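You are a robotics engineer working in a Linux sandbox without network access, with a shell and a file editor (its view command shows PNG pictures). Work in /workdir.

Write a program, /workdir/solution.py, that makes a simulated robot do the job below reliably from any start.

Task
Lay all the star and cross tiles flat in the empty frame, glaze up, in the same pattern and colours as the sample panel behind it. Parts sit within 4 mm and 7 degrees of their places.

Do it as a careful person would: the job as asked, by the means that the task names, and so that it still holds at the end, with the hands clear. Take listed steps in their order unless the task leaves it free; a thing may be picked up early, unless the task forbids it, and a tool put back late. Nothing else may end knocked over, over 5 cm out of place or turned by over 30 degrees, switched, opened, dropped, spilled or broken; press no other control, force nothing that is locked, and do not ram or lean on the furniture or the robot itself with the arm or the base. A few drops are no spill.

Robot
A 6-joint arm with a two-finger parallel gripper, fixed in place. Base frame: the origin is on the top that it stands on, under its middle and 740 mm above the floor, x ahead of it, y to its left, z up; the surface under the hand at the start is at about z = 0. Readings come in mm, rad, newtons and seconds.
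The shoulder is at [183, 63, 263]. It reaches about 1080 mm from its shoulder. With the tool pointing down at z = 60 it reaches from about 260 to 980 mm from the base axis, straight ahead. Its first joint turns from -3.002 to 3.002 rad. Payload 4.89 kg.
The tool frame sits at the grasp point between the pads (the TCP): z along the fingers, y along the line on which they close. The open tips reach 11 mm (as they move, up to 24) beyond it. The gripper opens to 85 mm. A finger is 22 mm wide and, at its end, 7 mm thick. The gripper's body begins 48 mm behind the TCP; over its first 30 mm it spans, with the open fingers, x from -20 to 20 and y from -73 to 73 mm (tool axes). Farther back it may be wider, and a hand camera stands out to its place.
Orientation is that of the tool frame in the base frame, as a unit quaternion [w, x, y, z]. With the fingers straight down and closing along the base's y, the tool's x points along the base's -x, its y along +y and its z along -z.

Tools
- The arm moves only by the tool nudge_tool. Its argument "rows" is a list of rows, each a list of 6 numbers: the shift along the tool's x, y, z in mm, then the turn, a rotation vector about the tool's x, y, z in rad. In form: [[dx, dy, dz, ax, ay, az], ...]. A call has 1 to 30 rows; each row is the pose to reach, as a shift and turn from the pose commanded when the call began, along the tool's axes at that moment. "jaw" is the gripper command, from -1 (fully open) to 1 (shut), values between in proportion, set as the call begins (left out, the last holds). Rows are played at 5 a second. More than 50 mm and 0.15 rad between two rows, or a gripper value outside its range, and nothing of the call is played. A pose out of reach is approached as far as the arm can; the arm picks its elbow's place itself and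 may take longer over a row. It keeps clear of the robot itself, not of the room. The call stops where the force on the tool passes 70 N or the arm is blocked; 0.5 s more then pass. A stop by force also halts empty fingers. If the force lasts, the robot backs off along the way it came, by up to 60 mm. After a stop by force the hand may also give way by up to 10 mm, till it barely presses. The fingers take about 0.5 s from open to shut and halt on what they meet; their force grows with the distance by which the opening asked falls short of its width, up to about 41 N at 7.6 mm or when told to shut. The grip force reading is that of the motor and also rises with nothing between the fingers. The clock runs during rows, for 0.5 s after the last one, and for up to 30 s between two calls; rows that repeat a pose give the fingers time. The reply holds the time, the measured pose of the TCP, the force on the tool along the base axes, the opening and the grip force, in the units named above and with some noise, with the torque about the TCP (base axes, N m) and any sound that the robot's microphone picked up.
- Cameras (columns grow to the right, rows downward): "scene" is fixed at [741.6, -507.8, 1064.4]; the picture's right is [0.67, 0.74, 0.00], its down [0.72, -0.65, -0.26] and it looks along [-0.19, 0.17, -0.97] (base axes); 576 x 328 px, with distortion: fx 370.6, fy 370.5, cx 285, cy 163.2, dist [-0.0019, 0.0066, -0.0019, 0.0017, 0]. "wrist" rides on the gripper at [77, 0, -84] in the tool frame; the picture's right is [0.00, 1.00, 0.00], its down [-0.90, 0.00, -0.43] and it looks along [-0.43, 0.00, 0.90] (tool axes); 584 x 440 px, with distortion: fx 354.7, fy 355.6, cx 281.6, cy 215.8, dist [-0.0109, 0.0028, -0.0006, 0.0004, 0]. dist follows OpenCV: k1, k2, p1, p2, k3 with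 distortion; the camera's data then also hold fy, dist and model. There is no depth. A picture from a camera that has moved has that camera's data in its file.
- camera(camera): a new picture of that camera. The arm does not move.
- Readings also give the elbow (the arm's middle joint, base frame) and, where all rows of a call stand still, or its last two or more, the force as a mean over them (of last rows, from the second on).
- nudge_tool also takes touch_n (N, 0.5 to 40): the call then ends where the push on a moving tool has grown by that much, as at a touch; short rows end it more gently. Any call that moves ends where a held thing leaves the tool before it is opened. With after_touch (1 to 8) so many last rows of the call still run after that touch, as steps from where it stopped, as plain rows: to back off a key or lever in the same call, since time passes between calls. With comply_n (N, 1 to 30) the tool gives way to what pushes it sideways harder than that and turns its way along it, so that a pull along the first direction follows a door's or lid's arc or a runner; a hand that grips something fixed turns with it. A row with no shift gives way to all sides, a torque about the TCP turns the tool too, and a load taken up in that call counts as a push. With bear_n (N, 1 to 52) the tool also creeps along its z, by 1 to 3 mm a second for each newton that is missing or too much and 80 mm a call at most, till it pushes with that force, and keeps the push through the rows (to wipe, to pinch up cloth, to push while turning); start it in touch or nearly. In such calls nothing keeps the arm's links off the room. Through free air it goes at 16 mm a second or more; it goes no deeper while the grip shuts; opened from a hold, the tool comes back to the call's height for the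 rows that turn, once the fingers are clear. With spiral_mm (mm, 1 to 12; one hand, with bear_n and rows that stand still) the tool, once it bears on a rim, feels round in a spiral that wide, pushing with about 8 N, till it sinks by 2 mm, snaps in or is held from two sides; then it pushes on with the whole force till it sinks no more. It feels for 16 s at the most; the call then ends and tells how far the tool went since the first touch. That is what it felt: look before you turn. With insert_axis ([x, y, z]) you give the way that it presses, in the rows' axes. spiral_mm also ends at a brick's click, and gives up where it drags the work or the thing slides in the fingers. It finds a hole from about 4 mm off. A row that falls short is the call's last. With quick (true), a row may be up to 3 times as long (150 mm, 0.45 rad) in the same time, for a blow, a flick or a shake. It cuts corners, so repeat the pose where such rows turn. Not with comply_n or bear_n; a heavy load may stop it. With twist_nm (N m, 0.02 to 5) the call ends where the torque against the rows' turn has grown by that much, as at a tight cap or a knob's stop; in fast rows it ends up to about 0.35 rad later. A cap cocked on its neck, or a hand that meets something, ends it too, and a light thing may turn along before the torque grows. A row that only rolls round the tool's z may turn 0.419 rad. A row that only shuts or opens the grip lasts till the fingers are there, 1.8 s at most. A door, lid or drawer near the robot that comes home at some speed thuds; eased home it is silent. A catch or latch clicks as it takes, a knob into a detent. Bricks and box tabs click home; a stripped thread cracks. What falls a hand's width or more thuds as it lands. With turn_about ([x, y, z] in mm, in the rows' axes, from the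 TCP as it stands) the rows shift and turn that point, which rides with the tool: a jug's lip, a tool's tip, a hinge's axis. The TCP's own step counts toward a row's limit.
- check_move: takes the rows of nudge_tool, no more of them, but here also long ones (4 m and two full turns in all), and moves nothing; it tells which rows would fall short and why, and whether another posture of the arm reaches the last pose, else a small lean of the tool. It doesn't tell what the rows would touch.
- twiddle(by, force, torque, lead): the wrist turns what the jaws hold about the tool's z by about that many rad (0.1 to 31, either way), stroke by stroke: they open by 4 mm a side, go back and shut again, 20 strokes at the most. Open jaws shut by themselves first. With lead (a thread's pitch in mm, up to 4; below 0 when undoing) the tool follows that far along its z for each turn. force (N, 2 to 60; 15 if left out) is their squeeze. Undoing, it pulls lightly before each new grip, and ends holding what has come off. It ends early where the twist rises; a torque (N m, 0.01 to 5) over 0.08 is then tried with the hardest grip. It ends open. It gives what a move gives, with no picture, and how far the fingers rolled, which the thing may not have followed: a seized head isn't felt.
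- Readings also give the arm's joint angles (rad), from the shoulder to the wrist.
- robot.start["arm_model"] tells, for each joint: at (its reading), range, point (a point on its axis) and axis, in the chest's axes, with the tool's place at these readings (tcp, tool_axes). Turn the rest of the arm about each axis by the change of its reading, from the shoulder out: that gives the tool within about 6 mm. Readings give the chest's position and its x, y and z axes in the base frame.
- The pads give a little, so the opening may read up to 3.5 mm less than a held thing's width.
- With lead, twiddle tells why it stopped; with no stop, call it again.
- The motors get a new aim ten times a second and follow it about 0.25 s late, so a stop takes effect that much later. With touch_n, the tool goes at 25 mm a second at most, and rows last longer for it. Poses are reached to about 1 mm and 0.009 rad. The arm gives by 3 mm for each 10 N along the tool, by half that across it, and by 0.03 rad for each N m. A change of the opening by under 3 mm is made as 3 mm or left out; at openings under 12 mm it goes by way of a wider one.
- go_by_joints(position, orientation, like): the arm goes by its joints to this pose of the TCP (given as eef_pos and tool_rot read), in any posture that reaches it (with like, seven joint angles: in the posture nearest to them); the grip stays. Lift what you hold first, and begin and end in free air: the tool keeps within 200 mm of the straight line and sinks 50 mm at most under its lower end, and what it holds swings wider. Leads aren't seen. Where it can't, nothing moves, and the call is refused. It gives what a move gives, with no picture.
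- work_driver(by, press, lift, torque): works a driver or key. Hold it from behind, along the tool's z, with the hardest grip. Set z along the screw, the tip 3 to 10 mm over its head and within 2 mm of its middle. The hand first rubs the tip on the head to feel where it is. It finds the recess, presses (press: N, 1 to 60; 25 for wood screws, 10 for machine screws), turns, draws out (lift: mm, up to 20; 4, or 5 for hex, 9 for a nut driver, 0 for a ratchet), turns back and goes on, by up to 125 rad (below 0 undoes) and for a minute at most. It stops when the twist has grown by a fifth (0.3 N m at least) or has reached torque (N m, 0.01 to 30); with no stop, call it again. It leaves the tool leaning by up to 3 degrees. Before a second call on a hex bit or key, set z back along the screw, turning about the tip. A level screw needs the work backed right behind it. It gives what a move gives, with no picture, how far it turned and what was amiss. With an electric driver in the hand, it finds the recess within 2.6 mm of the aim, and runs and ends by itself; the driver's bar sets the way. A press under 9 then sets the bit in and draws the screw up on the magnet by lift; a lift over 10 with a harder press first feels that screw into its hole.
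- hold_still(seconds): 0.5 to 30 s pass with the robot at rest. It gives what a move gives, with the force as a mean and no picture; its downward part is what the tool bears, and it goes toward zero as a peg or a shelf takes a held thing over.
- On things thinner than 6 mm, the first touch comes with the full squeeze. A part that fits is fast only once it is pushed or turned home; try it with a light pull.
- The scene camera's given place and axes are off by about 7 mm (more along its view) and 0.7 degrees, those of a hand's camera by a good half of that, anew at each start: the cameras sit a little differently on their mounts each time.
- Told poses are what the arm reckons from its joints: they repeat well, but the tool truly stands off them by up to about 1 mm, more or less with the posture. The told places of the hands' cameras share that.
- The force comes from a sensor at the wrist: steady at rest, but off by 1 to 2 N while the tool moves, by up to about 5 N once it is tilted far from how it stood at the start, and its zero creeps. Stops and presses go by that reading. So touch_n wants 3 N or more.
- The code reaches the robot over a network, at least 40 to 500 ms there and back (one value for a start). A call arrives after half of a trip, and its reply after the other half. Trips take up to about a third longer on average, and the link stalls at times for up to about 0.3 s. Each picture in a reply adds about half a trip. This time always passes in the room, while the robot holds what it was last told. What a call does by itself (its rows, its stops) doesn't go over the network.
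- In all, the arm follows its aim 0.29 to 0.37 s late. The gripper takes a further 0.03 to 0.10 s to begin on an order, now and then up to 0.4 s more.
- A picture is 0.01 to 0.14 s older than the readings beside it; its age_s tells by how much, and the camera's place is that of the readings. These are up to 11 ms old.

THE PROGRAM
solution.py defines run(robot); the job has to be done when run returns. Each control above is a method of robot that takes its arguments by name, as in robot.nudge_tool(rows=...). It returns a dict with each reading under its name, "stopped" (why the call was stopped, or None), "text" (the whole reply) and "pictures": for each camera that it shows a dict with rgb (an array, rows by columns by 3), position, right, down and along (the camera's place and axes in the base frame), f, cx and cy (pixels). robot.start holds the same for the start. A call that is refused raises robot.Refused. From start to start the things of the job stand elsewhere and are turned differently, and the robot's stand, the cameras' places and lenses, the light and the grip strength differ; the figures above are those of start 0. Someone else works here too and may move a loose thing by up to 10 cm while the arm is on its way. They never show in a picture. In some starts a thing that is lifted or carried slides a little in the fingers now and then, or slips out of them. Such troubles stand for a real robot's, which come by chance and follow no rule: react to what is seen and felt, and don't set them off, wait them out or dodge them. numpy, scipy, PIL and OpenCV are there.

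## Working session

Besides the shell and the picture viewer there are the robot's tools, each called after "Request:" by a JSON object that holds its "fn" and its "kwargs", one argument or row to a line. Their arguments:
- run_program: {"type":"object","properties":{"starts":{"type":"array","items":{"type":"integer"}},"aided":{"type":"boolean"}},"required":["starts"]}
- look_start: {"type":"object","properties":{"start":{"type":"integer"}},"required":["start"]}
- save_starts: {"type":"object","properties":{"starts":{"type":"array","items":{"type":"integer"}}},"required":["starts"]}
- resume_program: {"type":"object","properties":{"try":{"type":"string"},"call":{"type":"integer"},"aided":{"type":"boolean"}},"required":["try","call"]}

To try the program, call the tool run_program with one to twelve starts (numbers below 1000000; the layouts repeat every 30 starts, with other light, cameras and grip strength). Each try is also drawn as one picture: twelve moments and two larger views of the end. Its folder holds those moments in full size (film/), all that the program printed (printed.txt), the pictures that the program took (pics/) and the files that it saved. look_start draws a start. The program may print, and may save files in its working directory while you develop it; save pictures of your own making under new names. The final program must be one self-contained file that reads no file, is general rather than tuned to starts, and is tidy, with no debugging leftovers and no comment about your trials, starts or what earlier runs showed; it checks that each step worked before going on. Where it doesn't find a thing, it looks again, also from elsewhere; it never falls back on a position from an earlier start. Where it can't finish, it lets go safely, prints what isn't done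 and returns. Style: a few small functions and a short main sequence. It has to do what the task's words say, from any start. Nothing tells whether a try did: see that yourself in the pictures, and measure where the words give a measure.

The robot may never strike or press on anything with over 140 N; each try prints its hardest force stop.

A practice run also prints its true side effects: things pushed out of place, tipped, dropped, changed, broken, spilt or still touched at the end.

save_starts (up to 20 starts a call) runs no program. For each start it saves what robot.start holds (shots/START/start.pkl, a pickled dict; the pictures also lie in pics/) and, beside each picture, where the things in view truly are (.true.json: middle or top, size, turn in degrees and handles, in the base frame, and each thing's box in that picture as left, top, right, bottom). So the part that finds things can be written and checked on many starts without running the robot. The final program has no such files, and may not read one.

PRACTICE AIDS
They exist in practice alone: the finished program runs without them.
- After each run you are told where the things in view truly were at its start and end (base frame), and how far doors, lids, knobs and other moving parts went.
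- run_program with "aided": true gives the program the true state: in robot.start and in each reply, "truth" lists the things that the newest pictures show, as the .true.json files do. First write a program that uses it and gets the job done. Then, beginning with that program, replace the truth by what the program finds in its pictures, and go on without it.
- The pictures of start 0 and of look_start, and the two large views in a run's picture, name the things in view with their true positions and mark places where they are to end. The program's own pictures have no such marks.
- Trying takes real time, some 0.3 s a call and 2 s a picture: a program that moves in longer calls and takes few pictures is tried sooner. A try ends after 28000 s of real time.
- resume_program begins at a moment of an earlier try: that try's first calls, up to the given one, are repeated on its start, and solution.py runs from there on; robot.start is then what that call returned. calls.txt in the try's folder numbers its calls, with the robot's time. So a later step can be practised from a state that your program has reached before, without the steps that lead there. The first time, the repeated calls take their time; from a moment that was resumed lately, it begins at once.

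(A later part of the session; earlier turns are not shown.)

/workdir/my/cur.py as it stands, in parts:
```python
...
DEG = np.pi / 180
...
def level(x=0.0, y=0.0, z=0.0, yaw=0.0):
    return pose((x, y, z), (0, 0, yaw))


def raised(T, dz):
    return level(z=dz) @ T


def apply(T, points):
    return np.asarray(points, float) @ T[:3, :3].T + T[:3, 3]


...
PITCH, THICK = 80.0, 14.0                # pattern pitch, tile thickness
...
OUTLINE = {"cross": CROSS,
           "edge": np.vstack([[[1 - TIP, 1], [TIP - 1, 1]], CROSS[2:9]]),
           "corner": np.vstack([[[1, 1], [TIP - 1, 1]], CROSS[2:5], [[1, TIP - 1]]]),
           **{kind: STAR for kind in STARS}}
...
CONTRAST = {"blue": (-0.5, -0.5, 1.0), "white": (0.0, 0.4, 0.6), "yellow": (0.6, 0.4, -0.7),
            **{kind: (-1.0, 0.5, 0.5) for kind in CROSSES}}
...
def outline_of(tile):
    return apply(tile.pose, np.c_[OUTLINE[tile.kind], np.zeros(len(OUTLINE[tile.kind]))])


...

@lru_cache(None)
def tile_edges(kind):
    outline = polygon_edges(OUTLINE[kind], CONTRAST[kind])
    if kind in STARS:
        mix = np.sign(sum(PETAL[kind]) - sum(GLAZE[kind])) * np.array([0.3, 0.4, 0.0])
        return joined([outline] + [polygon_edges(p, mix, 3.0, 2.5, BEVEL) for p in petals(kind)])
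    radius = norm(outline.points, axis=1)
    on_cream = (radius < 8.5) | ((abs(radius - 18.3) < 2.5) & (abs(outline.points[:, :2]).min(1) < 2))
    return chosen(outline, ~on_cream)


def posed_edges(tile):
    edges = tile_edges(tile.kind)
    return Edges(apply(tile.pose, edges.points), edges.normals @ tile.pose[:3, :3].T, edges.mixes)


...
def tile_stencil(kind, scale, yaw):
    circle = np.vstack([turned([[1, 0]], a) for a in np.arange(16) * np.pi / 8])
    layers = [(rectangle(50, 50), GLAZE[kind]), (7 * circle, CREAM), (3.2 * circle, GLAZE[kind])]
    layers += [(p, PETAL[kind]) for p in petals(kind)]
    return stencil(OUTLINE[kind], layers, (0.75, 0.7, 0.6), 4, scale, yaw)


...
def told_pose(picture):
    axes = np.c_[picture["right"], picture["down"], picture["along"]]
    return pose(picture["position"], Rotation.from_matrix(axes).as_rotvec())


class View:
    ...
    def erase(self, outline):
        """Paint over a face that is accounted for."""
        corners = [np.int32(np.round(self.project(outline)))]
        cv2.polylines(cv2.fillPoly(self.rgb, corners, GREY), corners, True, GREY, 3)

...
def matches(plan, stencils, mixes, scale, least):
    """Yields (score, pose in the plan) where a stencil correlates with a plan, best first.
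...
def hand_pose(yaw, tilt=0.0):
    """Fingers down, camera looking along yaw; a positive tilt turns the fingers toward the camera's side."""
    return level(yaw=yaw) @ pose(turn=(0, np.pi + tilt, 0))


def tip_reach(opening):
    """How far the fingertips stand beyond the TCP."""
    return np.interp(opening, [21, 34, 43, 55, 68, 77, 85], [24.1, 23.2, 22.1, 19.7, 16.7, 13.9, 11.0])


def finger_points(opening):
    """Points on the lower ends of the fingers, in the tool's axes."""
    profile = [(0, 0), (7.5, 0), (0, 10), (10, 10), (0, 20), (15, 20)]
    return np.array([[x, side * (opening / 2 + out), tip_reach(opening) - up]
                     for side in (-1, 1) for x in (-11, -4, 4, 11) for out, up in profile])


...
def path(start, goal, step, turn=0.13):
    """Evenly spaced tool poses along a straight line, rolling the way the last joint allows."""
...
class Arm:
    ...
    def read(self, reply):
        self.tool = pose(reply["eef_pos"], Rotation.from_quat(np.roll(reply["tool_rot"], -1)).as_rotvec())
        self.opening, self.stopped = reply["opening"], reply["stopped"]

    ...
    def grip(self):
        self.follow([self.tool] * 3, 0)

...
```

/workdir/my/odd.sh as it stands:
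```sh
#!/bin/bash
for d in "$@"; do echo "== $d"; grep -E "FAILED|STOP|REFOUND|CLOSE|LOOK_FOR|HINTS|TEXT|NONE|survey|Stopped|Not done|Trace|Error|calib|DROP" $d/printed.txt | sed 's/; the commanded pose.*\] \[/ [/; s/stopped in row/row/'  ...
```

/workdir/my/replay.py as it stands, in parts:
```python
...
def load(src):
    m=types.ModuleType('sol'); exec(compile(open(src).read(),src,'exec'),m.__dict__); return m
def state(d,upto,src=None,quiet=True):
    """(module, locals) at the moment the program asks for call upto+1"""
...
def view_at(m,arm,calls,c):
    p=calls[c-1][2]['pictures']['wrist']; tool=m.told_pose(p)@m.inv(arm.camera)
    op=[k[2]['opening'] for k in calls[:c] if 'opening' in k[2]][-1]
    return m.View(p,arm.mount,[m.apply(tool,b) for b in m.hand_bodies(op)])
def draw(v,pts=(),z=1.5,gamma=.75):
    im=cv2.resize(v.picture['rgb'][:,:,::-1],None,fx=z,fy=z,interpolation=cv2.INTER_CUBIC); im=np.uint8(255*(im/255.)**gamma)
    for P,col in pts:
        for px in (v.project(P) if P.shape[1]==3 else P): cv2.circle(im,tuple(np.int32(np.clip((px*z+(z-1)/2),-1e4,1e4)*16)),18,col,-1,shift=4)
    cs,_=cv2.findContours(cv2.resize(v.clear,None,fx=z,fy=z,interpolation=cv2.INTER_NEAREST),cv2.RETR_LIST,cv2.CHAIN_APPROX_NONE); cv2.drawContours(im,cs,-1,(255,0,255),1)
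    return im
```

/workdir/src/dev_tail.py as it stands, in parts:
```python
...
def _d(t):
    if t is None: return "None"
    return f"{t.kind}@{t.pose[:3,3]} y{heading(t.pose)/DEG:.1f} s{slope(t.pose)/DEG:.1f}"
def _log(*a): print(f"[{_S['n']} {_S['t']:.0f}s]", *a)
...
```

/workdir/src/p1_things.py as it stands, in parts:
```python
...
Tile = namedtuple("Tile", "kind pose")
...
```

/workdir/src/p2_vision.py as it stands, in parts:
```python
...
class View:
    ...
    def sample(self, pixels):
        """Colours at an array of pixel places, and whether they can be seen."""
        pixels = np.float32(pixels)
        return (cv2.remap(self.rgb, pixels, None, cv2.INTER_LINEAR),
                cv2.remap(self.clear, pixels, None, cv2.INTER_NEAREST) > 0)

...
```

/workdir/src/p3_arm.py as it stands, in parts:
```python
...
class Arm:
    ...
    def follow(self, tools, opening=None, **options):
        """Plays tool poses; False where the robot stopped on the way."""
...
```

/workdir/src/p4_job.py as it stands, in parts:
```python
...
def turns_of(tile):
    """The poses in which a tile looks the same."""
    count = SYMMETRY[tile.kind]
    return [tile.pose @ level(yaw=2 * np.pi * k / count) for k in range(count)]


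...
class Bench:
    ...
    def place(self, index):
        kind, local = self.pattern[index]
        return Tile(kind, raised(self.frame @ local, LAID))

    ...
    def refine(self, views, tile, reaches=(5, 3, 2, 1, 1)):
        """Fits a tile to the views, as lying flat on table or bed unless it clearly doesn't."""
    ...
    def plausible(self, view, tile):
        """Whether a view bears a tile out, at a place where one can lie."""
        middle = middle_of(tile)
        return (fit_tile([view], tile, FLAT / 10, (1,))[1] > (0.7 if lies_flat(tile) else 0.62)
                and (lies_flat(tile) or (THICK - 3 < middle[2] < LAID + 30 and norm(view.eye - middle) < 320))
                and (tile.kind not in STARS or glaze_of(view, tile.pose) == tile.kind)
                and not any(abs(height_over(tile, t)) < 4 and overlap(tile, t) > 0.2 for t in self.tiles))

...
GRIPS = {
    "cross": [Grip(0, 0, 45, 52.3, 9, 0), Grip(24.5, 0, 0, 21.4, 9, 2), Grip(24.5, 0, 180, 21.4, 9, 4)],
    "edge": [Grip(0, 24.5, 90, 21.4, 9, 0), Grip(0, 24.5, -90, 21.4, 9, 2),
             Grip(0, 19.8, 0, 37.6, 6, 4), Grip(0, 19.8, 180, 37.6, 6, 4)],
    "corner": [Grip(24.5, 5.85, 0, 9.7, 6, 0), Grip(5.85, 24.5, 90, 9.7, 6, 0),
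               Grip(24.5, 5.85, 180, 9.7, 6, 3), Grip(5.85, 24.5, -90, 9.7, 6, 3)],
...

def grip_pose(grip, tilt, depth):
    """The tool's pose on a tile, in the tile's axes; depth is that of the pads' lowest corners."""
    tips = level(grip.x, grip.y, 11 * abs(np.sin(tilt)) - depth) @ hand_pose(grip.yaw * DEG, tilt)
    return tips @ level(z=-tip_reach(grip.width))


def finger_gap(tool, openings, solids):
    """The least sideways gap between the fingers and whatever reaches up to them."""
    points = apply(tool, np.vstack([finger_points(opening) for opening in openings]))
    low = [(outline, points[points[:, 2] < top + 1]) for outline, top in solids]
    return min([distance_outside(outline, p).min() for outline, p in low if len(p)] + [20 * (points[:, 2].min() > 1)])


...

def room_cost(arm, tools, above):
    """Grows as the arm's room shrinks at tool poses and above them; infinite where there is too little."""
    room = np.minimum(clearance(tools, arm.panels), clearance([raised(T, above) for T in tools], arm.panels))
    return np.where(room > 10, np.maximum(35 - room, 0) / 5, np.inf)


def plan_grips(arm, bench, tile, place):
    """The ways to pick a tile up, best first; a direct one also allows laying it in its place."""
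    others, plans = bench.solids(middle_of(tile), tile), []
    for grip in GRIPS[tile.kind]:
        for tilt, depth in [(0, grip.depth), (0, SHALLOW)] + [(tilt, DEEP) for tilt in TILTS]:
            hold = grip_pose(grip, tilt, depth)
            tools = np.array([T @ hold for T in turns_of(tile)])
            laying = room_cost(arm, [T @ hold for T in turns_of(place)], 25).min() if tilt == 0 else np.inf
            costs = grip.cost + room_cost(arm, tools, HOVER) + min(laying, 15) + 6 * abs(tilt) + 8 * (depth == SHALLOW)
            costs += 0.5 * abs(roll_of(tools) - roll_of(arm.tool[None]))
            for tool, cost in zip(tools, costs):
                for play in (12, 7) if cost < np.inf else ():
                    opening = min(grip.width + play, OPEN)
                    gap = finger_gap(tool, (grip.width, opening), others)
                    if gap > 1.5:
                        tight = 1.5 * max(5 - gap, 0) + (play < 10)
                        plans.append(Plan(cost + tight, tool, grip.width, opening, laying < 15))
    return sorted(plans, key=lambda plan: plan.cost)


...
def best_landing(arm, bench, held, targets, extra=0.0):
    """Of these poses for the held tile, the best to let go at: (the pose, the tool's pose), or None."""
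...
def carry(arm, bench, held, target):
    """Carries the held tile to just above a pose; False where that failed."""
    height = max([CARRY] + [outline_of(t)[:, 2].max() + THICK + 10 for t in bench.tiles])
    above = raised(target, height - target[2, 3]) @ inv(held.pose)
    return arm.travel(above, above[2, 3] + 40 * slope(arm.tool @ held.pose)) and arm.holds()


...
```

View /workdir/my/o.png

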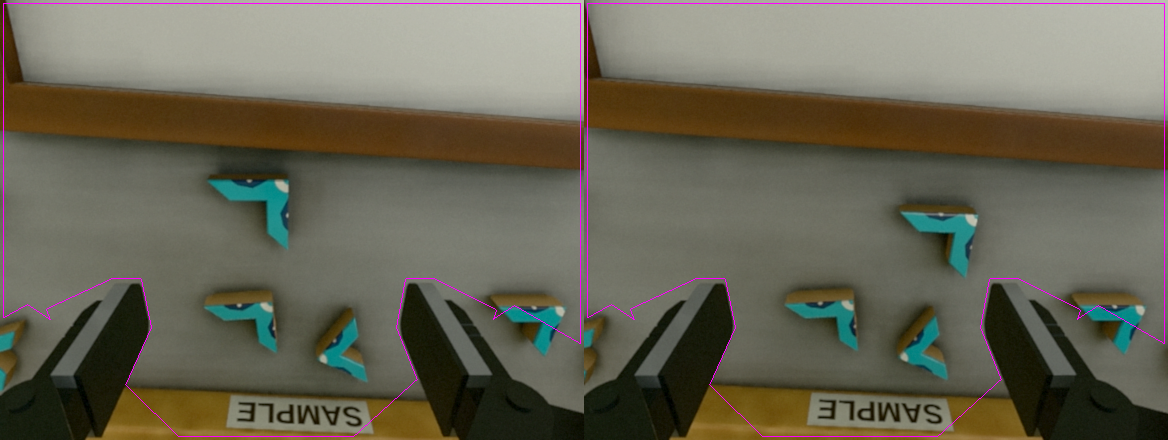

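```bash
cd /workdir && python3 - <<'E'
def sub(f,a,b):
    s=open(f).read(); assert s.count(a)==1,(f,a,s.count(a)); open(f,'w').write(s.replace(a,b))
P3,P4='src/p3_arm.py','src/p4_job.py'
sub(P3,"    profile = [(0, 0), (7.5, 0), (0, 10), (10, 10), (0, 20), (15, 20)]\n","    profile = [(out, up) for up in range(0, 21, 4) for out in (0, np.interp(up, [0, 10, 20], [7.5, 10, 15]))]\n")
sub(P4,'''def grip_pose(grip, tilt, depth):
    """The tool's pose on a tile, in the tile's axes; depth is that of the pads' lowest corners."""
    tips = level(grip.x, grip.y, 11 * abs(np.sin(tilt)) - depth) @ hand_pose(grip.yaw * DEG, tilt)
    return tips @ level(z=-tip_reach(grip.width))


''','')
sub(P4,'''def room_cost(''','''@lru_cache(None)
def grip_pose(kind, grip, tilt, depth):
    """The tool's pose on a tile, in the tile's axes; depth is that of the pads' lowest corners.

    Slanted fingers are moved along the pads till they clear the rest of the tile.
    """
    for shift in (0, 2, -2, 4, -4, 6, -6, 8, -8):
        tips = level(grip.x, grip.y, 11 * abs(np.sin(tilt)) - depth, grip.yaw * DEG) @ level(shift) @ hand_pose(0, tilt)
        tool = tips @ level(z=-tip_reach(grip.width))
        if finger_gap(raised(tool, THICK), [grip.width + 12], [(OUTLINE[kind], THICK)]) > 2.5:
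            break
    return tool


def room_cost(''')
sub(P4,"hold = grip_pose(grip, tilt, depth)","hold = grip_pose(tile.kind, grip, tilt, depth)")
E
./build.sh final && cp solution.py my/cur.py && ./build.sh && python3 - <<'E'
import sys,numpy as np
sys.path.insert(0,'my'); import replay
m=replay.load('my/cur.py')
for kind in ('cross','edge','corner','blue'):
    for g in m.GRIPS[kind]:
        row=[]
        for tilt,depth in [(0,g.depth)]+[(t,m.DEEP) for t in m.TILTS]:
            T=m.grip_pose(kind,g,tilt,depth); tip=(T@m.level(z=m.tip_reach(g.width)))[:2,3]
            sh=(tip-[g.x,g.y])@[np.cos(g.yaw*m.DEG),np.sin(g.yaw*m.DEG)]
            row.append(f"{tilt/m.DEG:.0f}:{sh:+.0f}/{m.finger_gap(m.raised(T,14),[g.width+12],[(m.OUTLINE[kind],14)]):.1f}")
        print(kind,g.yaw,g.width,' '.join(row))
E
```

```text
cross 45 52.3 0:+0/5.0 10:+0/4.9 20:+0/4.9 30:+0/4.9 38:+0/4.9 45:+0/4.9 -10:+0/4.9 -18:+0/4.9 -26:+0/4.9
cross 0 21.4 0:+0/2.8 10:+0/3.1 20:-0/3.7 30:+0/4.7 38:+0/6.0 45:+0/6.0 -10:+2/3.4 -18:+4/3.4 -26:+6/4.3
cross 180 21.4 0:+0/2.8 10:-2/3.4 20:-4/3.1 30:-6/3.9 38:-6/3.2 45:-8/2.1 -10:+0/3.1 -18:+0/3.6 -26:-0/4.3
edge 90 21.4 0:+0/2.8 10:+0/3.1 20:-0/3.7 30:+0/4.7 38:+0/6.0 45:+0/6.0 -10:+2/3.4 -18:+4/3.4 -26:+6/4.3
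edge -90 21.4 0:+0/2.8 10:-2/3.4 20:-4/3.1 30:-6/3.9 38:-6/3.2 45:-8/2.1 -10:+0/3.1 -18:+0/3.6 -26:-0/4.3
edge 0 37.6 0:+0/6.0 10:+0/6.0 20:+0/6.0 30:+0/6.0 38:+0/6.0 45:+0/6.0 -10:+0/6.0 -18:+0/6.0 -26:+0/6.0
edge 180 37.6 0:+0/6.0 10:+0/6.0 20:+0/6.0 30:+0/6.0 38:+0/6.0 45:+0/6.0 -10:+0/6.0 -18:+0/6.0 -26:+0/6.0
corner 0 9.7 0:+0/2.8 10:+0/3.0 20:+0/3.5 30:+0/4.3 38:-0/6.0 45:+0/6.0 -10:+2/2.9 -18:+4/3.6 -26:+4/2.6
corner 90 9.7 0:+0/2.8 10:+0/3.0 20:+0/3.5 30:+0/4.3 38:-0/6.0 45:+0/6.0 -10:+2/2.9 -18:+4/3.6 -26:+4/2.6
corner 180 9.7 0:+0/2.8 10:-2/2.9 20:-4/3.3 30:-6/4.2 38:-6/3.7 45:-8/2.7 -10:+0/3.0 -18:+0/3.4 -26:+0/3.9
corner -90 9.7 0:+0/2.8 10:-2/2.9 20:-4/3.3 30:-6/4.2 38:-6/3.7 45:-8/2.7 -10:+0/3.0 -18:+0/3.4 -26:+0/3.9
blue 22.5 68.2 0:+0/5.5 10:+0/4.8 20:+0/4.5 30:+0/4.5 38:+0/4.6 45:+0/4.7 -10:+0/4.8 -18:+0/4.5 -26:+0/4.5
```

```bash
cd /workdir && cat > src/dev_drop.py <<'E'

# ======== development only: lets some tiles go off target, to practise the recovery
_lay0, _dropped = lay, set()
def lay(arm, bench, held, index):
    rng = np.random.default_rng([_SEED, index, int(abs(bench.sample[0, 3]) // 20)])
    if index in _dropped or rng.random() > 0.55: return _lay0(arm, bench, held, index)
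    _dropped.add(index)
    landing = best_landing(arm, bench, held, turns_of(bench.place(index)))
    r, a = rng.choice([6, 12, 20, 30, 45, 70]), rng.uniform(0, 6.28)
    if landing is None or not carry(arm, bench, held, level(r * np.cos(a), r * np.sin(a)) @ landing[0] @ level(yaw=rng.uniform(-.3, .3) * r / 40)):
        return _lay0(arm, bench, held, index)
    _log("DROP", index, r, _d(Tile(held.kind, arm.tool @ held.pose)))
    arm.follow([arm.tool] * 4, arm.opening + 8)
    return held
E
cat > build.sh <<'E'
#!/bin/bash
cd /workdir/src
cat p1_things.py p2_vision.py p3_arm.py p4_job.py > /workdir/solution.py
[ "$1" = final ] || cat dev_tail.py >> /workdir/solution.py
[ "$1" = drop ] && (echo "_SEED = ${2:-0}"; cat dev_drop.py) >> /workdir/solution.py
true
E
./build.sh drop 1 && python3 -c "import solution"
```

```text
(no output)
```

Request:
{"fn": "run_program", "kwargs": {
  "starts": [9,3]
}}

```text
start 9: the program ran to its end; ended at 881 s after 554 calls; force stops 0; side effects: none; picture: runs/011_start9/film.png
truly, at the start (base frame, mm): tile frame middle [184.0, 566.0, 13.0], turned 45.0 degrees; corner tile middle [9.0, 603.0, 7.0], turned 41.0 degrees; corner tile middle [28.0, 677.0, 7.0], turned 24.0 degrees; corner tile middle [107.0, 682.0, 7.0], turned 37.0 degrees; corner tile middle [113.0, 762.0, 7.0], turned 55.0 degrees; edge tile middle [344.0, 715.0, 7.0], turned 25.0 degrees; edge tile middle [279.0, 795.0, 7.0], turned 57.0 degrees; edge tile middle [184.0, 817.0, 7.0], turned 41.0 degrees; edge tile middle [431.0, 823.0, 7.0], turned 75.0 degrees; edge tile middle [351.0, 874.0, 7.0], turned 37.0 degrees; edge tile middle [208.0, 974.0, 7.0], turned 27.0 degrees; white star tile middle [-73.0, 354.0, 7.0],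 turned 49.0 degrees; yellow star tile middle [103.0, 356.0, 7.0], turned 38.0 degrees; blue star tile middle [-80.0, 526.0, 7.0], turned 55.0 degrees; blue star tile middle [1.0, 270.0, 7.0], turned 30.0 degrees; yellow star tile middle [-193.0, 573.0, 7.0], turned 105.0 degrees
truly, at the end (base frame, mm): tile frame middle [184.0, 566.0, 13.0], turned 45.0 degrees; corner tile middle [298.0, 594.0, 23.0], turned 136.0 degrees; corner tile middle [212.0, 681.0, 23.0], turned -136.0 degrees; corner tile middle [156.0, 452.0, 23.0], turned 45.0 degrees; corner tile middle [70.0, 538.0, 23.0], turned -46.0 degrees; edge tile middle [114.0, 496.0, 23.0], turned -44.0 degrees; edge tile middle [113.0, 580.0, 23.0], turned -135.0 degrees; edge tile middle [200.0, 495.0, 23.0], turned 45.0 degrees; edge tile middle [171.0, 640.0, 23.0], turned -135.0 degrees; edge tile middle [256.0, 553.0, 23.0], turned 45.0 degrees; edge tile middle [255.0, 637.0, 23.0], turned 134.0 degrees; white star tile middle [158.0, 483.0, 23.0], turned 1.0 degrees; yellow star tile middle [156.0, 596.0, 23.0], turned 45.0 degrees; blue star tile middle [344.0, 631.0, 22.0], turned 63.0 degrees; blue star tile middle [269.0, 596.0, 23.0], turned 45.0 degrees; yellow star tile middle [214.0, 538.0, 23.0], turned 45.0 degrees
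ick edge@[157.8 654.3  30. ] y-134.9 s0.0 FAILED
[387 615s]   -> 7 OPEN 7:3.3/0.1 17:2.1/1.9
[393 626s] pick white@[-71.6 355.3  14. ] y4.5 s0.0 cost 0.0 w 68.2 got 68.2 tilt 0 direct True
[394 629s] DROP 12 12 white@[167.5 477.5  53.5] y-42.1 s0.2
[397 632s] LOOK_FOR [167.  477.6  63.6] {'white': 1} -> {'blue': 1} ['white@[168.2 479.9  45.6] y2.6 s0.4']
[397 632s]   -> 12 OPEN 7:3.3/0.1 17:2.1/1.9
[401 637s] CLOSE white@[168.2 479.9  45.6] y2.6 s0.4 -> white@[168.2 480.1  43.8] y2.6 s0.4
[406 646s] pick white@[168.2 479.9  45.6] y2.6 s0.4 cost 0.1 w 68.2 got 69.0 tilt 0 direct True
[408 648s]   held [-1.   0.1  0.   0.  -0.   0.2] 69.0
[418 661s]   -> 12 ok 7:3.3/0.1 12:2.3/1.0 17:2.1/1.9
[424 671s] pick blue@[  1.6 271.9  14. ] y29.8 s0.0 cost 16.1 w 68.2 got 70.6 tilt 10 direct False
[427 679s]   set aside blue@[-12.8 339.9  14.1] y44.8 s0.4
[427 679s]   -> 14 OPEN 7:3.3/0.1 12:2.3/1.0 17:2.1/1.9
[434 688s] pick blue@[-12.8 339.9  14.1] y44.8 s0.4 cost 0.0 w 68.2 got 69.0 tilt 0 direct True
[436 692s]   held [-0.5  0.1  0.   0.  -0.  -0.4] 69.0
[442 700s]   -> 14 ok 7:3.3/0.1 12:2.3/1.0 14:1.5/0.5
[450 715s] pick yellow@[-191.9  574.3   14. ] y15.0 s0.0 cost 0.0 w 68.2 got 67.9 tilt 0 direct True
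[452 718s]   held [-0.4  0.2  0.   0.   0.   0.4] 67.9
[458 726s]   -> 13 ok 7:2.8/0.4 13:0.7/0.0
[462 731s] inspect 16 0:0.4/0.1 1:0.2/1.0 2:1.0/0.6 3:0.9/0.7 4:1.8/0.6 5:0.9/0.3 6:0.9/0.8 7:3.3/0.1 8:0.1/0.2 9:1.5/0.5 10:1.2/1.1 11:1.0/0.1 12:2.3/1.1 13:1.4/0.0 14:1.6/0.4 16:1.9/0.2 17:2.0/1.7
[496 791s] LOOK_FOR [135.6 516.9   0. ] {'blue': 1} -> {'blue': 1} ['edge@[157.6 654.3  30. ] y-135.0 s0.0']
[504 800s] LOOK_FOR [234.3 616.1   0. ] {'blue': 1} -> {'blue': 1} ['edge@[157.8 654.1  30. ] y-134.9 s0.0']
[504 800s] survey 17 {'blue': 1}
[506 804s] pick edge@[157.8 654.1  30. ] y-134.9 s0.0 FAILED
[506 804s]   -> 7 OPEN 7:3.2/0.1 12:2.6/1.1
[508 806s] pick edge@[157.9 654.2  30. ] y-135.0 s0.0 FAILED
[508 806s]   -> 7 OPEN 7:3.2/0.2 12:2.6/1.1 17:2.0/1.7
[512 811s] inspect 16 0:0.4/0.1 1:0.2/0.8 2:0.9/0.5 3:0.8/0.7 4:1.7/0.5 5:0.7/0.4 6:0.8/0.8 7:3.1/0.0 8:0.2/0.2 9:1.4/0.7 10:1.3/1.2 11:0.8/0.1 12:2.2/1.1 13:1.2/0.0 14:1.5/0.4 16:1.8/0.2 17:1.8/1.7
[546 871s] LOOK_FOR [135.6 517.2   0. ] {'blue': 1} -> {'blue': 1} ['edge@[157.7 654.7  30. ] y-135.0 s0.0']
[554 881s] LOOK_FOR [234.4 616.4   0. ] {'blue': 1} -> {'blue': 1} ['edge@[157.6 654.2  30. ] y-134.7 s0.0']
[554 881s] survey 17 {'blue': 1}
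Not done: tiles not in place: blue
[554 881s] real 656 cpu 48

start 3: the program ran to its end; ended at 795 s after 466 calls; force stops 0; side effects: none; picture: runs/011_start3/film.png
truly, at the start (base frame, mm): tile frame middle [527.0, 227.0, 13.0], turned 4.0 degrees; corner tile middle [407.0, 394.0, 7.0], turned -43.0 degrees; corner tile middle [483.0, 374.0, 7.0], turned -9.0 degrees; corner tile middle [579.0, 390.0, 7.0], turned 133.0 degrees; corner tile middle [666.0, 407.0, 7.0], turned 10.0 degrees; edge tile middle [765.0, 170.0, 7.0], turned -177.0 degrees; edge tile middle [732.0, 274.0, 7.0], turned 11.0 degrees; edge tile middle [745.0, 356.0, 7.0], turned -7.0 degrees; edge tile middle [836.0, 268.0, 7.0], turned -4.0 degrees; edge tile middle [897.0, 336.0, 7.0], turned -3.0 degrees; edge tile middle [831.0, 502.0, 7.0], turned -5.0 degrees; yellow star tile middle [317.0, 135.0, 7.0], turned -15.0 degrees; yellow star tile middle [180.0, 421.0, 7.0], turned -1.0 degrees; white star tile middle [315.0, 260.0, 7.0], turned 11.0 degrees; cross tile middle [635.0, 46.0, 7.0], turned 34.0 degrees; cross tile middle [782.0, 69.0, 7.0], turned 21.0 degrees
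truly, at the end (base frame, mm): tile frame middle [527.0, 227.0, 13.0], turned 4.0 degrees; corner tile middle [623.0, 294.0, 23.0], turned -177.0 degrees; corner tile middle [631.0, 174.0, 23.0], turned 94.0 degrees; corner tile middle [431.0, 161.0, 23.0], turned 3.0 degrees; corner tile middle [423.0, 282.0, 23.0], turned -87.0 degrees; edge tile middle [484.0, 285.0, 23.0], turned -177.0 degrees; edge tile middle [427.0, 221.0, 23.0], turned -87.0 degrees; edge tile middle [491.0, 165.0, 23.0], turned 3.0 degrees; edge tile middle [571.0, 170.0, 23.0], turned 4.0 degrees; edge tile middle [564.0, 291.0, 23.0], turned -176.0 degrees; edge tile middle [626.0, 234.0, 23.0], turned 94.0 degrees; white star tile middle [605.0, 273.0, 23.0], turned 3.0 degrees; yellow star tile middle [524.0, 268.0, 23.0], turned 3.0 degrees; blue star tile middle [610.0, 193.0, 23.0], turned 4.0 degrees; blue star tile middle [445.0, 263.0, 23.0], turned 3.0 degrees; yellow star tile middle [530.0, 188.0, 23.0], turned -42.0 degrees
.5 s0.3
[342 598s] pick yellow@[552.3 281.3  46. ] y8.5 s0.4 cost 0.0 w 68.2 got 68.0 tilt 0 direct True
[344 599s]   held [-0.3 -0.1  0.  -0.  -0.  -0.4] 68.0
[351 609s]   -> 16 ok 6:2.2/0.7 16:0.9/0.2
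[353 612s] CLOSE edge@[644.8 234.4  30. ] y92.5 s0.0 -> None
[353 612s] pick edge@[644.8 234.4  30. ] y92.5 s0.0 FAILED
[353 612s]   -> 6 ok 6:2.1/0.7
[359 623s] pick blue@[315.7 369.8  14. ] y16.9 s0.0 cost 0.0 w 68.2 got 68.0 tilt 0 direct True
[360 626s] DROP 14 12 blue@[618.3 183.7  53.5] y-1.1 s0.1
[363 629s] LOOK_FOR [618.5 184.8  65.5] {'blue': 1} -> {} ['blue@[618.5 184.6  44.4] y-1.5 s0.7']
[363 629s]   -> 14 OPEN 6:2.1/0.7
[367 634s] CLOSE blue@[618.5 184.6  44.4] y-1.5 s0.7 -> blue@[618.7 184.9  44.2] y-1.5 s0.3
[372 643s] pick blue@[618.5 184.6  44.4] y-1.5 s0.7 cost 0.0 w 68.2 got 68.4 tilt 0 direct True
[374 644s]   held [ 0.2 -0.   0.   0.   0.  -0.4] 68.4
[382 656s]   -> 14 ok 14:0.7/0.3
[388 666s] pick white@[208.1 254.6  14. ] y5.7 s0.0 cost 3.4 w 68.2 got 68.4 tilt 0 direct True
[390 670s]   held [-0.6  0.4  0.   0.  -0.  -0.1] 68.4
[397 681s]   -> 17 ok 17:1.1/0.6
[403 692s] pick blue@[199.6 136.6  14. ] y-3.8 s0.0 cost 18.2 w 68.2 got 71.2 tilt 30 direct False
[406 700s]   set aside blue@[316.8 225.1  15.5] y3.3 s0.1
[406 700s]   -> 15 OPEN 
[415 712s] pick blue@[316.8 225.1  15.5] y3.3 s0.1 cost 0.0 w 68.2 got 68.0 tilt 0 direct True
[417 715s]   held [ 0.6  0.2  0.   0.  -0.  -0.1] 68.0
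[424 724s]   -> 15 ok 15:1.0/0.2
[431 735s] pick yellow@[180.3 420.9  14. ] y-1.5 s0.0 cost 0.0 w 68.2 got 68.0 tilt 0 direct True
[432 739s] DROP 13 12 yellow@[539.9 189.5  54.1] y-40.8 s0.4
[435 742s] LOOK_FOR [539.8 189.2  65.3] {'yellow': 1} -> {} ['yellow@[531.9 189.5  47.4] y5.3 s23.5']
[435 742s]   -> 13 OPEN 
[439 750s] CLOSE yellow@[531.9 189.5  47.4] y5.3 s23.5 -> yellow@[532.2 189.7  43.3] y5.1 s23.1
[444 760s] pick yellow@[531.9 189.5  47.4] y5.3 s23.5 cost 23.7 w 68.2 got 71.2 tilt 25 direct False
[447 768s]   set aside yellow@[537.5  58.1  15. ] y3.3 s0.1
[447 768s]   -> 13 OPEN 
[454 779s] pick yellow@[537.5  58.1  15. ] y3.3 s0.1 cost 0.0 w 68.2 got 68.0 tilt 0 direct True
[456 781s]   held [ 0.1 -0.1  0.  -0.  -0.  -0.1] 68.0
[462 790s]   -> 13 ok 13:0.3/0.3
[466 794s] inspect 18 0:0.5/0.9 1:1.2/0.4 2:0.7/0.4 3:0.4/0.6 4:0.5/0.0 5:0.8/0.3 6:1.4/0.4 7:1.0/0.9 8:0.5/0.4 9:0.4/0.1 10:0.7/1.4 11:0.4/0.6 12:0.7/0.7 13:0.5/0.3 14:0.8/0.4 15:1.0/0.2 16:1.3/0.2 17:1.2/0.6
All tiles lie in the frame as in the sample.
[466 794s] real 587 cpu 32
```

```bash
cd /workdir && W=150 my/odd.sh runs/011_* | sed 's/the force on the tool changed by as much as was asked/touch/' | grep -v "^\[.*survey 17"
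```

```text
== runs/011_start3
[8 15s] calib [ 0.3 -3.3 -5.2  5.4  5.8 -3.6] [527.3 227.5   0. ] 3.34 0.99 4
[20 40s] survey 18 {}
[43 89s] DROP 0 70 corner@[470.1 179.1  54.2] y4.7 s0.1
[46 93s] LOOK_FOR [473.9 204.3  72.1] {'corner': 1} -> {} ['corner@[469.9 190.8  30. ] y-14.3 s0.0']
[112 204s]   held NONE 9.6
[112 204s]   LAY FAILED 2 9.6
[167 304s] DROP 11 6 cross@[564.3 223.4  53.8] y3.8 s0.3
[170 308s] LOOK_FOR [565.1 223.7  65.3] {'cross': 1} -> {} ['cross@[567.4 223.   30. ] y3.4 s0.0']
[186 334s] CLOSE corner@[636.8 307.6  36.4] y-177.0 s3.4 -> None
[186 334s] pick corner@[636.8 307.6  36.4] y-177.0 s3.4 FAILED
[209 377s] DROP 7 6 edge@[562.1 316.   53.8] y-175.5 s0.2
[212 380s] LOOK_FOR [563.  290.9  68.4] {'edge': 1} -> {} ['edge@[567.  309.7  30. ] y-176.1 s0.0']
[245 443s] DROP 6 45 edge@[658.5 278.3  54.9] y111.0 s0.2
[248 446s] LOOK_FOR [636. 269.  70.] {'edge': 1} -> {} ['edge@[667.  275.4  36.9] y105.8 s18.4']
[252 451s] CLOSE edge@[667.  275.4  36.9] y105.8 s18.4 -> edge@[667.3 275.4  37.2] y105.8 s16.3
[275 488s] DROP 17 45 white@[612.7 316.4  52.5] y2.9 s0.0
[278 491s] LOOK_FOR [612.3 316.2  63.6] {'white': 1} -> {} ['white@[607.9 345.7  35.2] y4.0 s33.0']
[282 496s] CLOSE white@[607.9 345.7  35.2] y4.0 s33.0 -> white@[607.6 346.3  32.6] y4.1 s32.8
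[304 534s]   held NONE 9.6
[304 534s]   LAY FAILED 2 9.6
[330 580s] DROP 16 30 yellow@[551.1 282.4  53.8] y54.2 s0.1
[333 583s] LOOK_FOR [551.4 281.5  64.8] {'yellow': 1} -> {} ['yellow@[552.3 281.3  46. ] y8.5 s0.4']
[337 588s] CLOSE yellow@[552.3 281.3  46. ] y8.5 s0.4 -> yellow@[552.1 281.3  44.6] y8.5 s0.3
[353 612s] CLOSE edge@[644.8 234.4  30. ] y92.5 s0.0 -> None
[353 612s] pick edge@[644.8 234.4  30. ] y92.5 s0.0 FAILED
[360 626s] DROP 14 12 blue@[618.3 183.7  53.5] y-1.1 s0.1
[363 629s] LOOK_FOR [618.5 184.8  65.5] {'blue': 1} -> {} ['blue@[618.5 184.6  44.4] y-1.5 s0.7']
[367 634s] CLOSE blue@[618.5 184.6  44.4] y-1.5 s0.7 -> blue@[618.7 184.9  44.2] y-1.5 s0.3
[432 739s] DROP 13 12 yellow@[539.9 189.5  54.1] y-40.8 s0.4
[435 742s] LOOK_FOR [539.8 189.2  65.3] {'yellow': 1} -> {} ['yellow@[531.9 189.5  47.4] y5.3 s23.5']
[439 750s] CLOSE yellow@[531.9 189.5  47.4] y5.3 s23.5 -> yellow@[532.2 189.7  43.3] y5.1 s23.1
== runs/011_start9
[8 13s] calib [ 1.9  0.2 -3.9  1.1  1.7 -0.2] [184.7 566.3   0. ] 45.08 0.98 4
[20 35s] survey 18 {}
[74 120s] DROP 3 20 corner@[ 62.3 528.8  52.4] y-41.0 s0.1
[77 124s] LOOK_FOR [ 82.5 543.8  70.5] {'corner': 1} -> {} ['corner@[ 18.4 651.7  14. ] y23.7 s0.0', 'white@[ 24.3 436.1  14. ] y15.9 s0.0', 'corner@[
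[125 199s] FRAME REFOUND True [184.9 566.5   0. ] 45.08
[152 244s] DROP 8 45 edge@[140.4 578.5  54.2] y-146.0 s0.3
[155 247s] LOOK_FOR [153.6 558.5  69. ] {'edge': 1} -> {} ['edge@[149.6 564.5  30. ] y-146.7 s0.0']
[177 282s] DROP 10 70 cross@[177.6 469.8  53.2] y75.2 s0.4
[180 286s] LOOK_FOR [177.1 469.6  64.9] {'cross': 1} -> {} ['yellow@[103.  356.1  14. ] y37.7 s0.0', 'cross@[165.8 479.9  37.9] y84.0 s18.1']
[184 294s] CLOSE cross@[165.8 479.9  37.9] y84.0 s18.1 -> cross@[166.2 480.1  37.4] y84.2 s17.3
[213 346s] DROP 5 12 edge@[273.3 549.3  54. ] y49.3 s0.0
[216 350s] LOOK_FOR [255.8 565.2  69.1] {'edge': 1} -> {} ['edge@[275.1 550.2  30. ] y51.5 s0.0']
[306 493s] CLOSE edge@[102.3 483.   30. ] y-44.3 s0.0 -> None
[306 493s] pick edge@[102.3 483.   30. ] y-44.3 s0.0 FAILED
[330 531s] DROP 14 45 blue@[314.4 604.1  54.6] y18.6 s0.2
[339 542s] LOOK_FOR [313.6 604.1  65.7] {'blue': 1} -> {'blue': 1} []
[373 600s] LOOK_FOR [135.  516.7   0. ] {'blue': 1} -> {'blue': 1} ['edge@[157.9 654.7  30. ] y-135.0 s0.0']
[381 609s] LOOK_FOR [234.  615.8   0. ] {'blue': 1} -> {'blue': 1} ['edge@[157.8 654.1  30. ] y-134.7 s0.0']
[383 611s] pick edge@[157.8 654.1  30. ] y-134.7 s0.0 FAILED
[385 613s] pick edge@[157.9 654.1  30. ] y-135.0 s0.0 FAILED
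[387 615s] pick edge@[157.8 654.3  30. ] y-134.9 s0.0 FAILED
[394 629s] DROP 12 12 white@[167.5 477.5  53.5] y-42.1 s0.2
[397 632s] LOOK_FOR [167.  477.6  63.6] {'white': 1} -> {'blue': 1} ['white@[168.2 479.9  45.6] y2.6 s0.4']
[401 637s] CLOSE white@[168.2 479.9  45.6] y2.6 s0.4 -> white@[168.2 480.1  43.8] y2.6 s0.4
[496 791s] LOOK_FOR [135.6 516.9   0. ] {'blue': 1} -> {'blue': 1} ['edge@[157.6 654.3  30. ] y-135.0 s0.0']
[504 800s] LOOK_FOR [234.3 616.1   0. ] {'blue': 1} -> {'blue': 1} ['edge@[157.8 654.1  30. ] y-134.9 s0.0']
[506 804s] pick edge@[157.8 654.1  30. ] y-134.9 s0.0 FAILED
[508 806s] pick edge@[157.9 654.2  30. ] y-135.0 s0.0 FAILED
[546 871s] LOOK_FOR [135.6 517.2   0. ] {'blue': 1} -> {'blue': 1} ['edge@[157.7 654.7  30. ] y-135.0 s0.0']
[554 881s] LOOK_FOR [234.4 616.4   0. ] {'blue': 1} -> {'blue': 1} ['edge@[157.6 654.2  30. ] y-134.7 s0.0']
Not done: tiles not in place: blue
```

View /workdir/runs/011_start9/film.png

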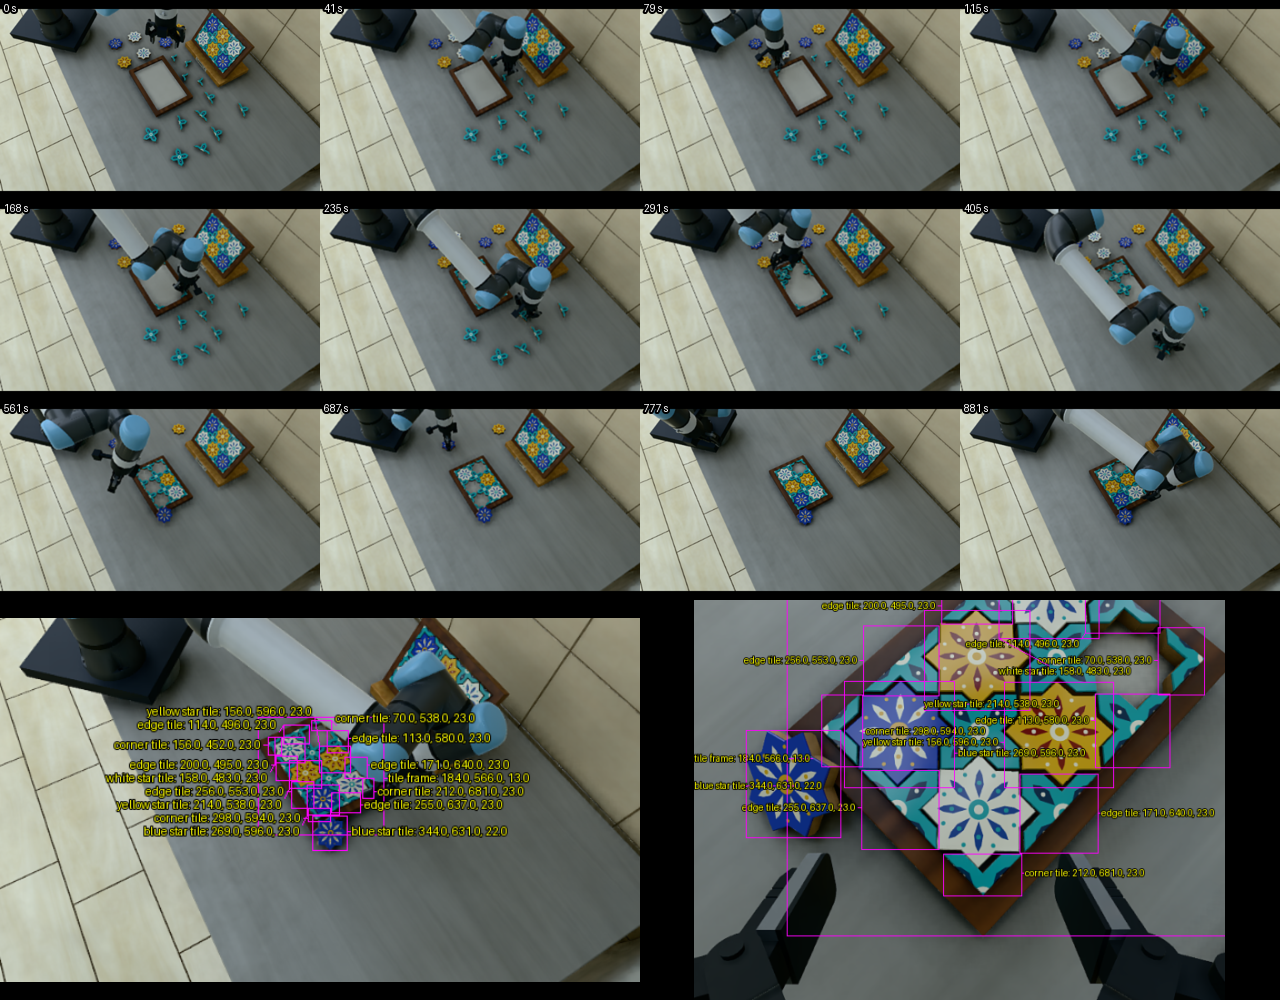

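```bash
cd /workdir && grep -n " 7 \| 7:" runs/011_start9/printed.txt | head -8 | cut -c1-140; grep -B2 -A8 "held NONE" runs/011_start3/printed.txt | cut -c1-140; cat > my/t25.py <<'E'
import sys,numpy as np,cv2,pickle
sys.path.insert(0,'my'); import replay
np.set_printoptions(suppress=True,precision=1,linewidth=200)
d='runs/011_start9'
m,L=replay.state(d,332); arm=L['arm']; calls=L['calls']; b=L['bench']
ims=[replay.draw(replay.view_at(m,arm,calls,c),[],.75) for c in (333,335,337,339)]
d='runs/011_start3'
for c in (112,304):
    m,L=replay.state(d,c-1); arm=L['arm']; calls=L['calls']; v=replay.view_at(m,arm,calls,c); h=L['held']
    e=m.posed_edges(m.Tile(h.kind,m.told_pose(v.picture)@m.inv(arm.camera)@h.pose))
    im=replay.draw(v,[(e.points,(0,0,255))],1.5); ims.append(im[130:460,219:657])
cv2.imwrite('my/o.png',np.vstack([np.hstack(ims[:3]),np.hstack(ims[3:])]))
E
python3 my/t25.py
```

```text
60:[265 425s]   -> 7 ok 7:0.8/0.1
75:[322 516s]   -> 16 ok 7:2.9/0.1 16:1.3/0.2
79:[339 542s]   -> 14 OPEN 7:2.9/0.1
84:[383 611s]   -> 7 OPEN 7:3.2/0.1 17:2.1/1.8
86:[385 613s]   -> 7 OPEN 7:3.2/0.0
88:[387 615s]   -> 7 OPEN 7:3.3/0.1 17:2.1/1.9
92:[397 632s]   -> 12 OPEN 7:3.3/0.1 17:2.1/1.9
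96:[418 661s]   -> 12 ok 7:3.3/0.1 12:2.3/1.0 17:2.1/1.9
[104 187s]   -> 9 ok 9:0.1/0.0
[110 200s] pick corner@[379.9 394.2  14. ] y-43.5 s0.0 cost 3.4 w 9.7 got 9.6 tilt 0 direct True
[112 204s]   held NONE 9.6
[112 204s]   LAY FAILED 2 9.6
[115 214s]   set aside corner@[646.8  69.5  14.5] y153.0 s0.4
[117 218s]   -> 2 OPEN 
[123 230s] pick corner@[646.8  69.5  14.5] y153.0 s0.4 cost 0.0 w 9.7 got 9.6 tilt 0 direct True
[125 233s]   held [-0.6  0.   0.  -0.   0.  -0.5] 9.6
[132 244s]   -> 2 ok 2:0.7/0.5
[138 254s] pick edge@[764.1 189.6  14. ] y-177.8 s0.0 cost 0.0 w 21.4 got 21.2 tilt 0 direct True
[140 256s]   held [ 0.   0.4  0.   0.  -0.  -0. ] 21.2
--
[295 517s]   -> 12 ok 2:2.4/0.1 6:2.2/0.6 12:0.6/0.6
[302 532s] pick corner@[641.3 312.1  30. ] y-176.6 s0.0 cost 11.8 w 9.7 got 9.6 tilt 0 direct True
[304 534s]   held NONE 9.6
[304 534s]   LAY FAILED 2 9.6
[307 543s]   set aside corner@[746.5 325.   14.8] y-177.0 s0.1
[309 544s]   -> 2 OPEN 6:2.0/0.8
[315 555s] pick corner@[746.8 324.8  14. ] y-176.6 s0.0 cost 0.0 w 9.7 got 9.6 tilt 0 direct True
[317 557s]   held [-0.8  0.5  0.   0.  -0.  -1.2] 9.6
[323 567s]   -> 2 ok 2:1.0/1.5 6:2.0/0.7
[329 577s] pick yellow@[316.8 136.   14. ] y29.5 s0.0 cost 2.4 w 68.2 got 68.4 tilt 0 direct True
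[330 580s] DROP 16 30 yellow@[551.1 282.4  53.8] y54.2 s0.1
```

View /workdir/my/o.png

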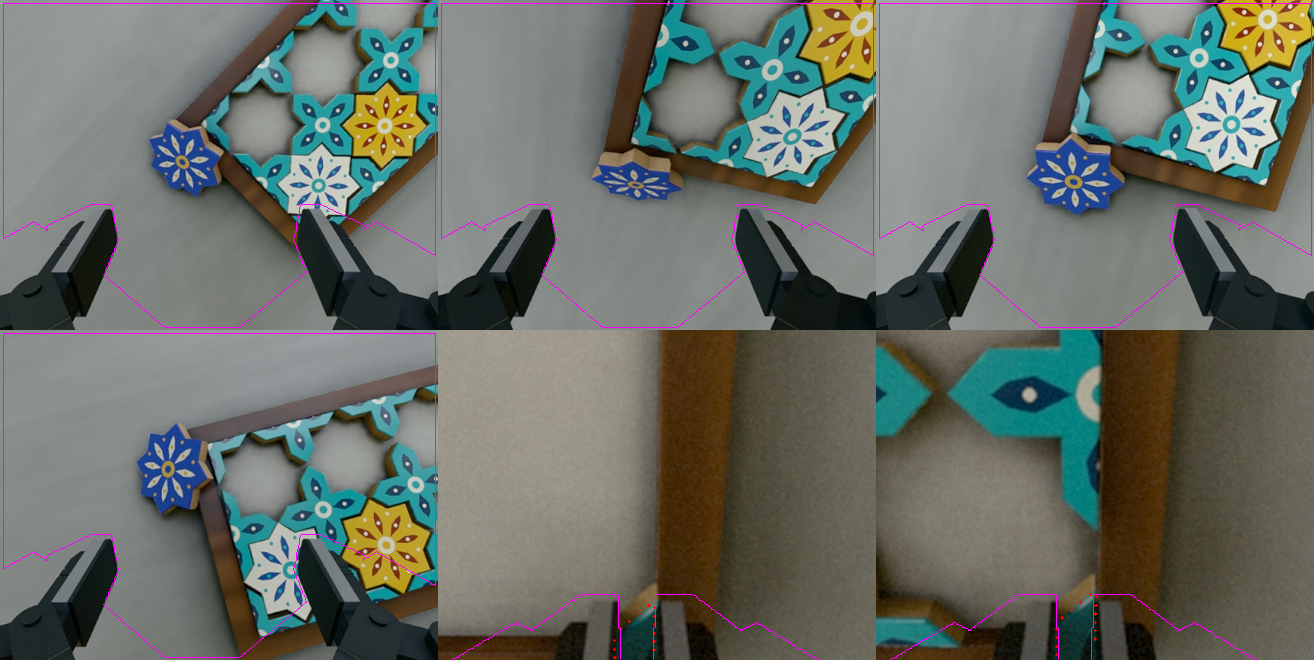

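```bash
cd /workdir && sed -n 66,76p runs/011_start9/printed.txt | cut -c1-140; cat > my/t26.py <<'E'
import sys,numpy as np,cv2,pickle
from copy import deepcopy
sys.path.insert(0,'my'); import replay
np.set_printoptions(suppress=True,precision=1,linewidth=200)
d='runs/011_start9'
m,L=replay.state(d,332); arm=L['arm']; calls=L['calls']; b=L['bench']
pickle.dump((b.frame,b.sample,[(t.kind,t.pose) for t in b.tiles],[(t.kind,t.pose) for t in b.pattern],arm.mount,arm.camera),open('my/s9.pkl','wb'))
for c in (333,335,337,339):
    v=replay.view_at(m,arm,calls,c); rest=deepcopy(v)
    for t in b.tiles: rest.erase(m.outline_of(t))
    for h in (14,37):
        plan,_=rest.plan(m.level(313,604,h),220,2)
        st={y:m.tile_stencil('blue',2,y) for y in np.arange(0,45,9)*m.DEG}
        for s,T in list(m.matches(plan,st,[m.CONTRAST['blue']],2,.2))[:2]:
            t,q=b.refine([rest],m.Tile('blue',m.level(313,604,h)@T)); print(c,h,round(s,2),m._d(t),round(q,2),b.plausible(rest,t))
for i in range(311,322):
    n,k,o=calls[i]; print(i+1,n,len(k.get('rows',[])),{a:round(b_,2) for a,b_ in k.items() if a not in('rows','camera')},o.get('eef_pos'),o.get('ft_force'),o.get('opening'))
m,L=replay.state(d,318); b=L['bench']; arm=L['arm']; print([k for k in L if k in('target','tool','held')]); 
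print('target-place',(L['target']-b.place(16).pose)[:2,3],'tool',L['tool'][:3,3],'finger low',m.apply(L['tool'],m.finger_points(arm.opening))[:,2].min())
print('pads at',m.apply(m.inv(b.frame),m.apply(L['tool'],[[0,38,0],[0,-38,0]]))[:,:2])
E
python3 my/t26.py
```

```text
[290 469s]   -> 6 ok 6:1.6/0.9
[296 479s] pick white@[ 24.3 436.1  14. ] y15.9 s0.0 cost 0.0 w 68.2 got 68.6 tilt 0 direct True
[298 482s]   held [-0.6  0.1  0.   0.  -0.   0.3] 68.6
[304 491s]   -> 17 ok 9:2.5/0.7 17:2.0/1.8
[306 493s] CLOSE edge@[102.3 483.   30. ] y-44.3 s0.0 -> None
[306 493s] pick edge@[102.3 483.   30. ] y-44.3 s0.0 FAILED
[306 493s]   -> 9 ok 9:1.8/0.5 17:2.0/1.8
[312 502s] pick yellow@[103.  356.1  14. ] y37.7 s0.0 cost 0.0 w 68.2 got 69.0 tilt 0 direct True
[314 505s]   held [-0.8  0.6  0.   0.  -0.   0.3] 69.0
[322 516s]   -> 16 ok 7:2.9/0.1 16:1.3/0.2
[329 527s] pick blue@[-79.  526.6  14. ] y10.0 s0.0 cost 0.0 w 68.2 got 67.9 tilt 0 direct True
333 14 0.48 blue@[341.  629.3  31.5] y10.6 s31.7 0.99 True
333 37 0.41 blue@[341.  629.3  31.5] y10.6 s31.7 0.99 True
335 14 0.21 blue@[355.3 642.9   7.3] y3.6 s19.4 0.25 False
335 37 0.2 blue@[357.8 641.7  14. ] y-1.8 s0.0 0.15 False
337 14 0.43 blue@[341.1 629.3  31.6] y10.6 s31.8 0.99 True
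337 37 0.38 blue@[341.1 629.3  31.6] y10.6 s31.8 0.99 True
339 14 0.44 blue@[340.6 629.7  31.7] y10.5 s32.0 0.99 True
339 37 0.42 blue@[340.6 629.7  31.7] y10.5 s32.0 0.99 True
312 nudge_tool 3 {'jaw': 1.0} [103.0, 357.0, 24.6] [-0.2, -0.3, -0.2] 69.0
313 nudge_tool 8 {} [155.1, 595.1, 64.6] [0.3, -0.3, -1.3] 69.0
314 camera 0 {} None None None
315 nudge_tool 3 {} [155.7, 595.9, 64.7] [0.0, -0.1, -0.4] 68.6
316 nudge_tool 1 {} [157.1, 595.0, 58.8] [-1.1, -0.2, -0.2] 68.6
317 nudge_tool 1 {} [155.9, 595.7, 58.3] [-0.8, 0.4, 0.3] 68.6
318 nudge_tool 7 {'touch_n': 4} [157.2, 596.3, 47.4] [-0.1, 0.3, -1.1] 68.6
319 nudge_tool 1 {'touch_n': 4} [156.3, 595.8, 47.8] [-0.9, 0.1, -1.0] 68.6
320 nudge_tool 7 {'jaw': -0.8} [155.9, 595.4, 78.3] [-0.5, -0.4, 0.0] 77.2
321 nudge_tool 1 {'jaw': -1.0} [161.8, 608.6, 85.1] [-0.4, -0.4, 0.1] 85.0
322 camera 0 {} None None None
['held', 'target', 'tool']
target-place [-0.4  0.4] tool [156.4 595.7  47.8] finger low 31.160850852571247
pads at [[-13.6  75.6]
 [ 15.2   5.2]]
```

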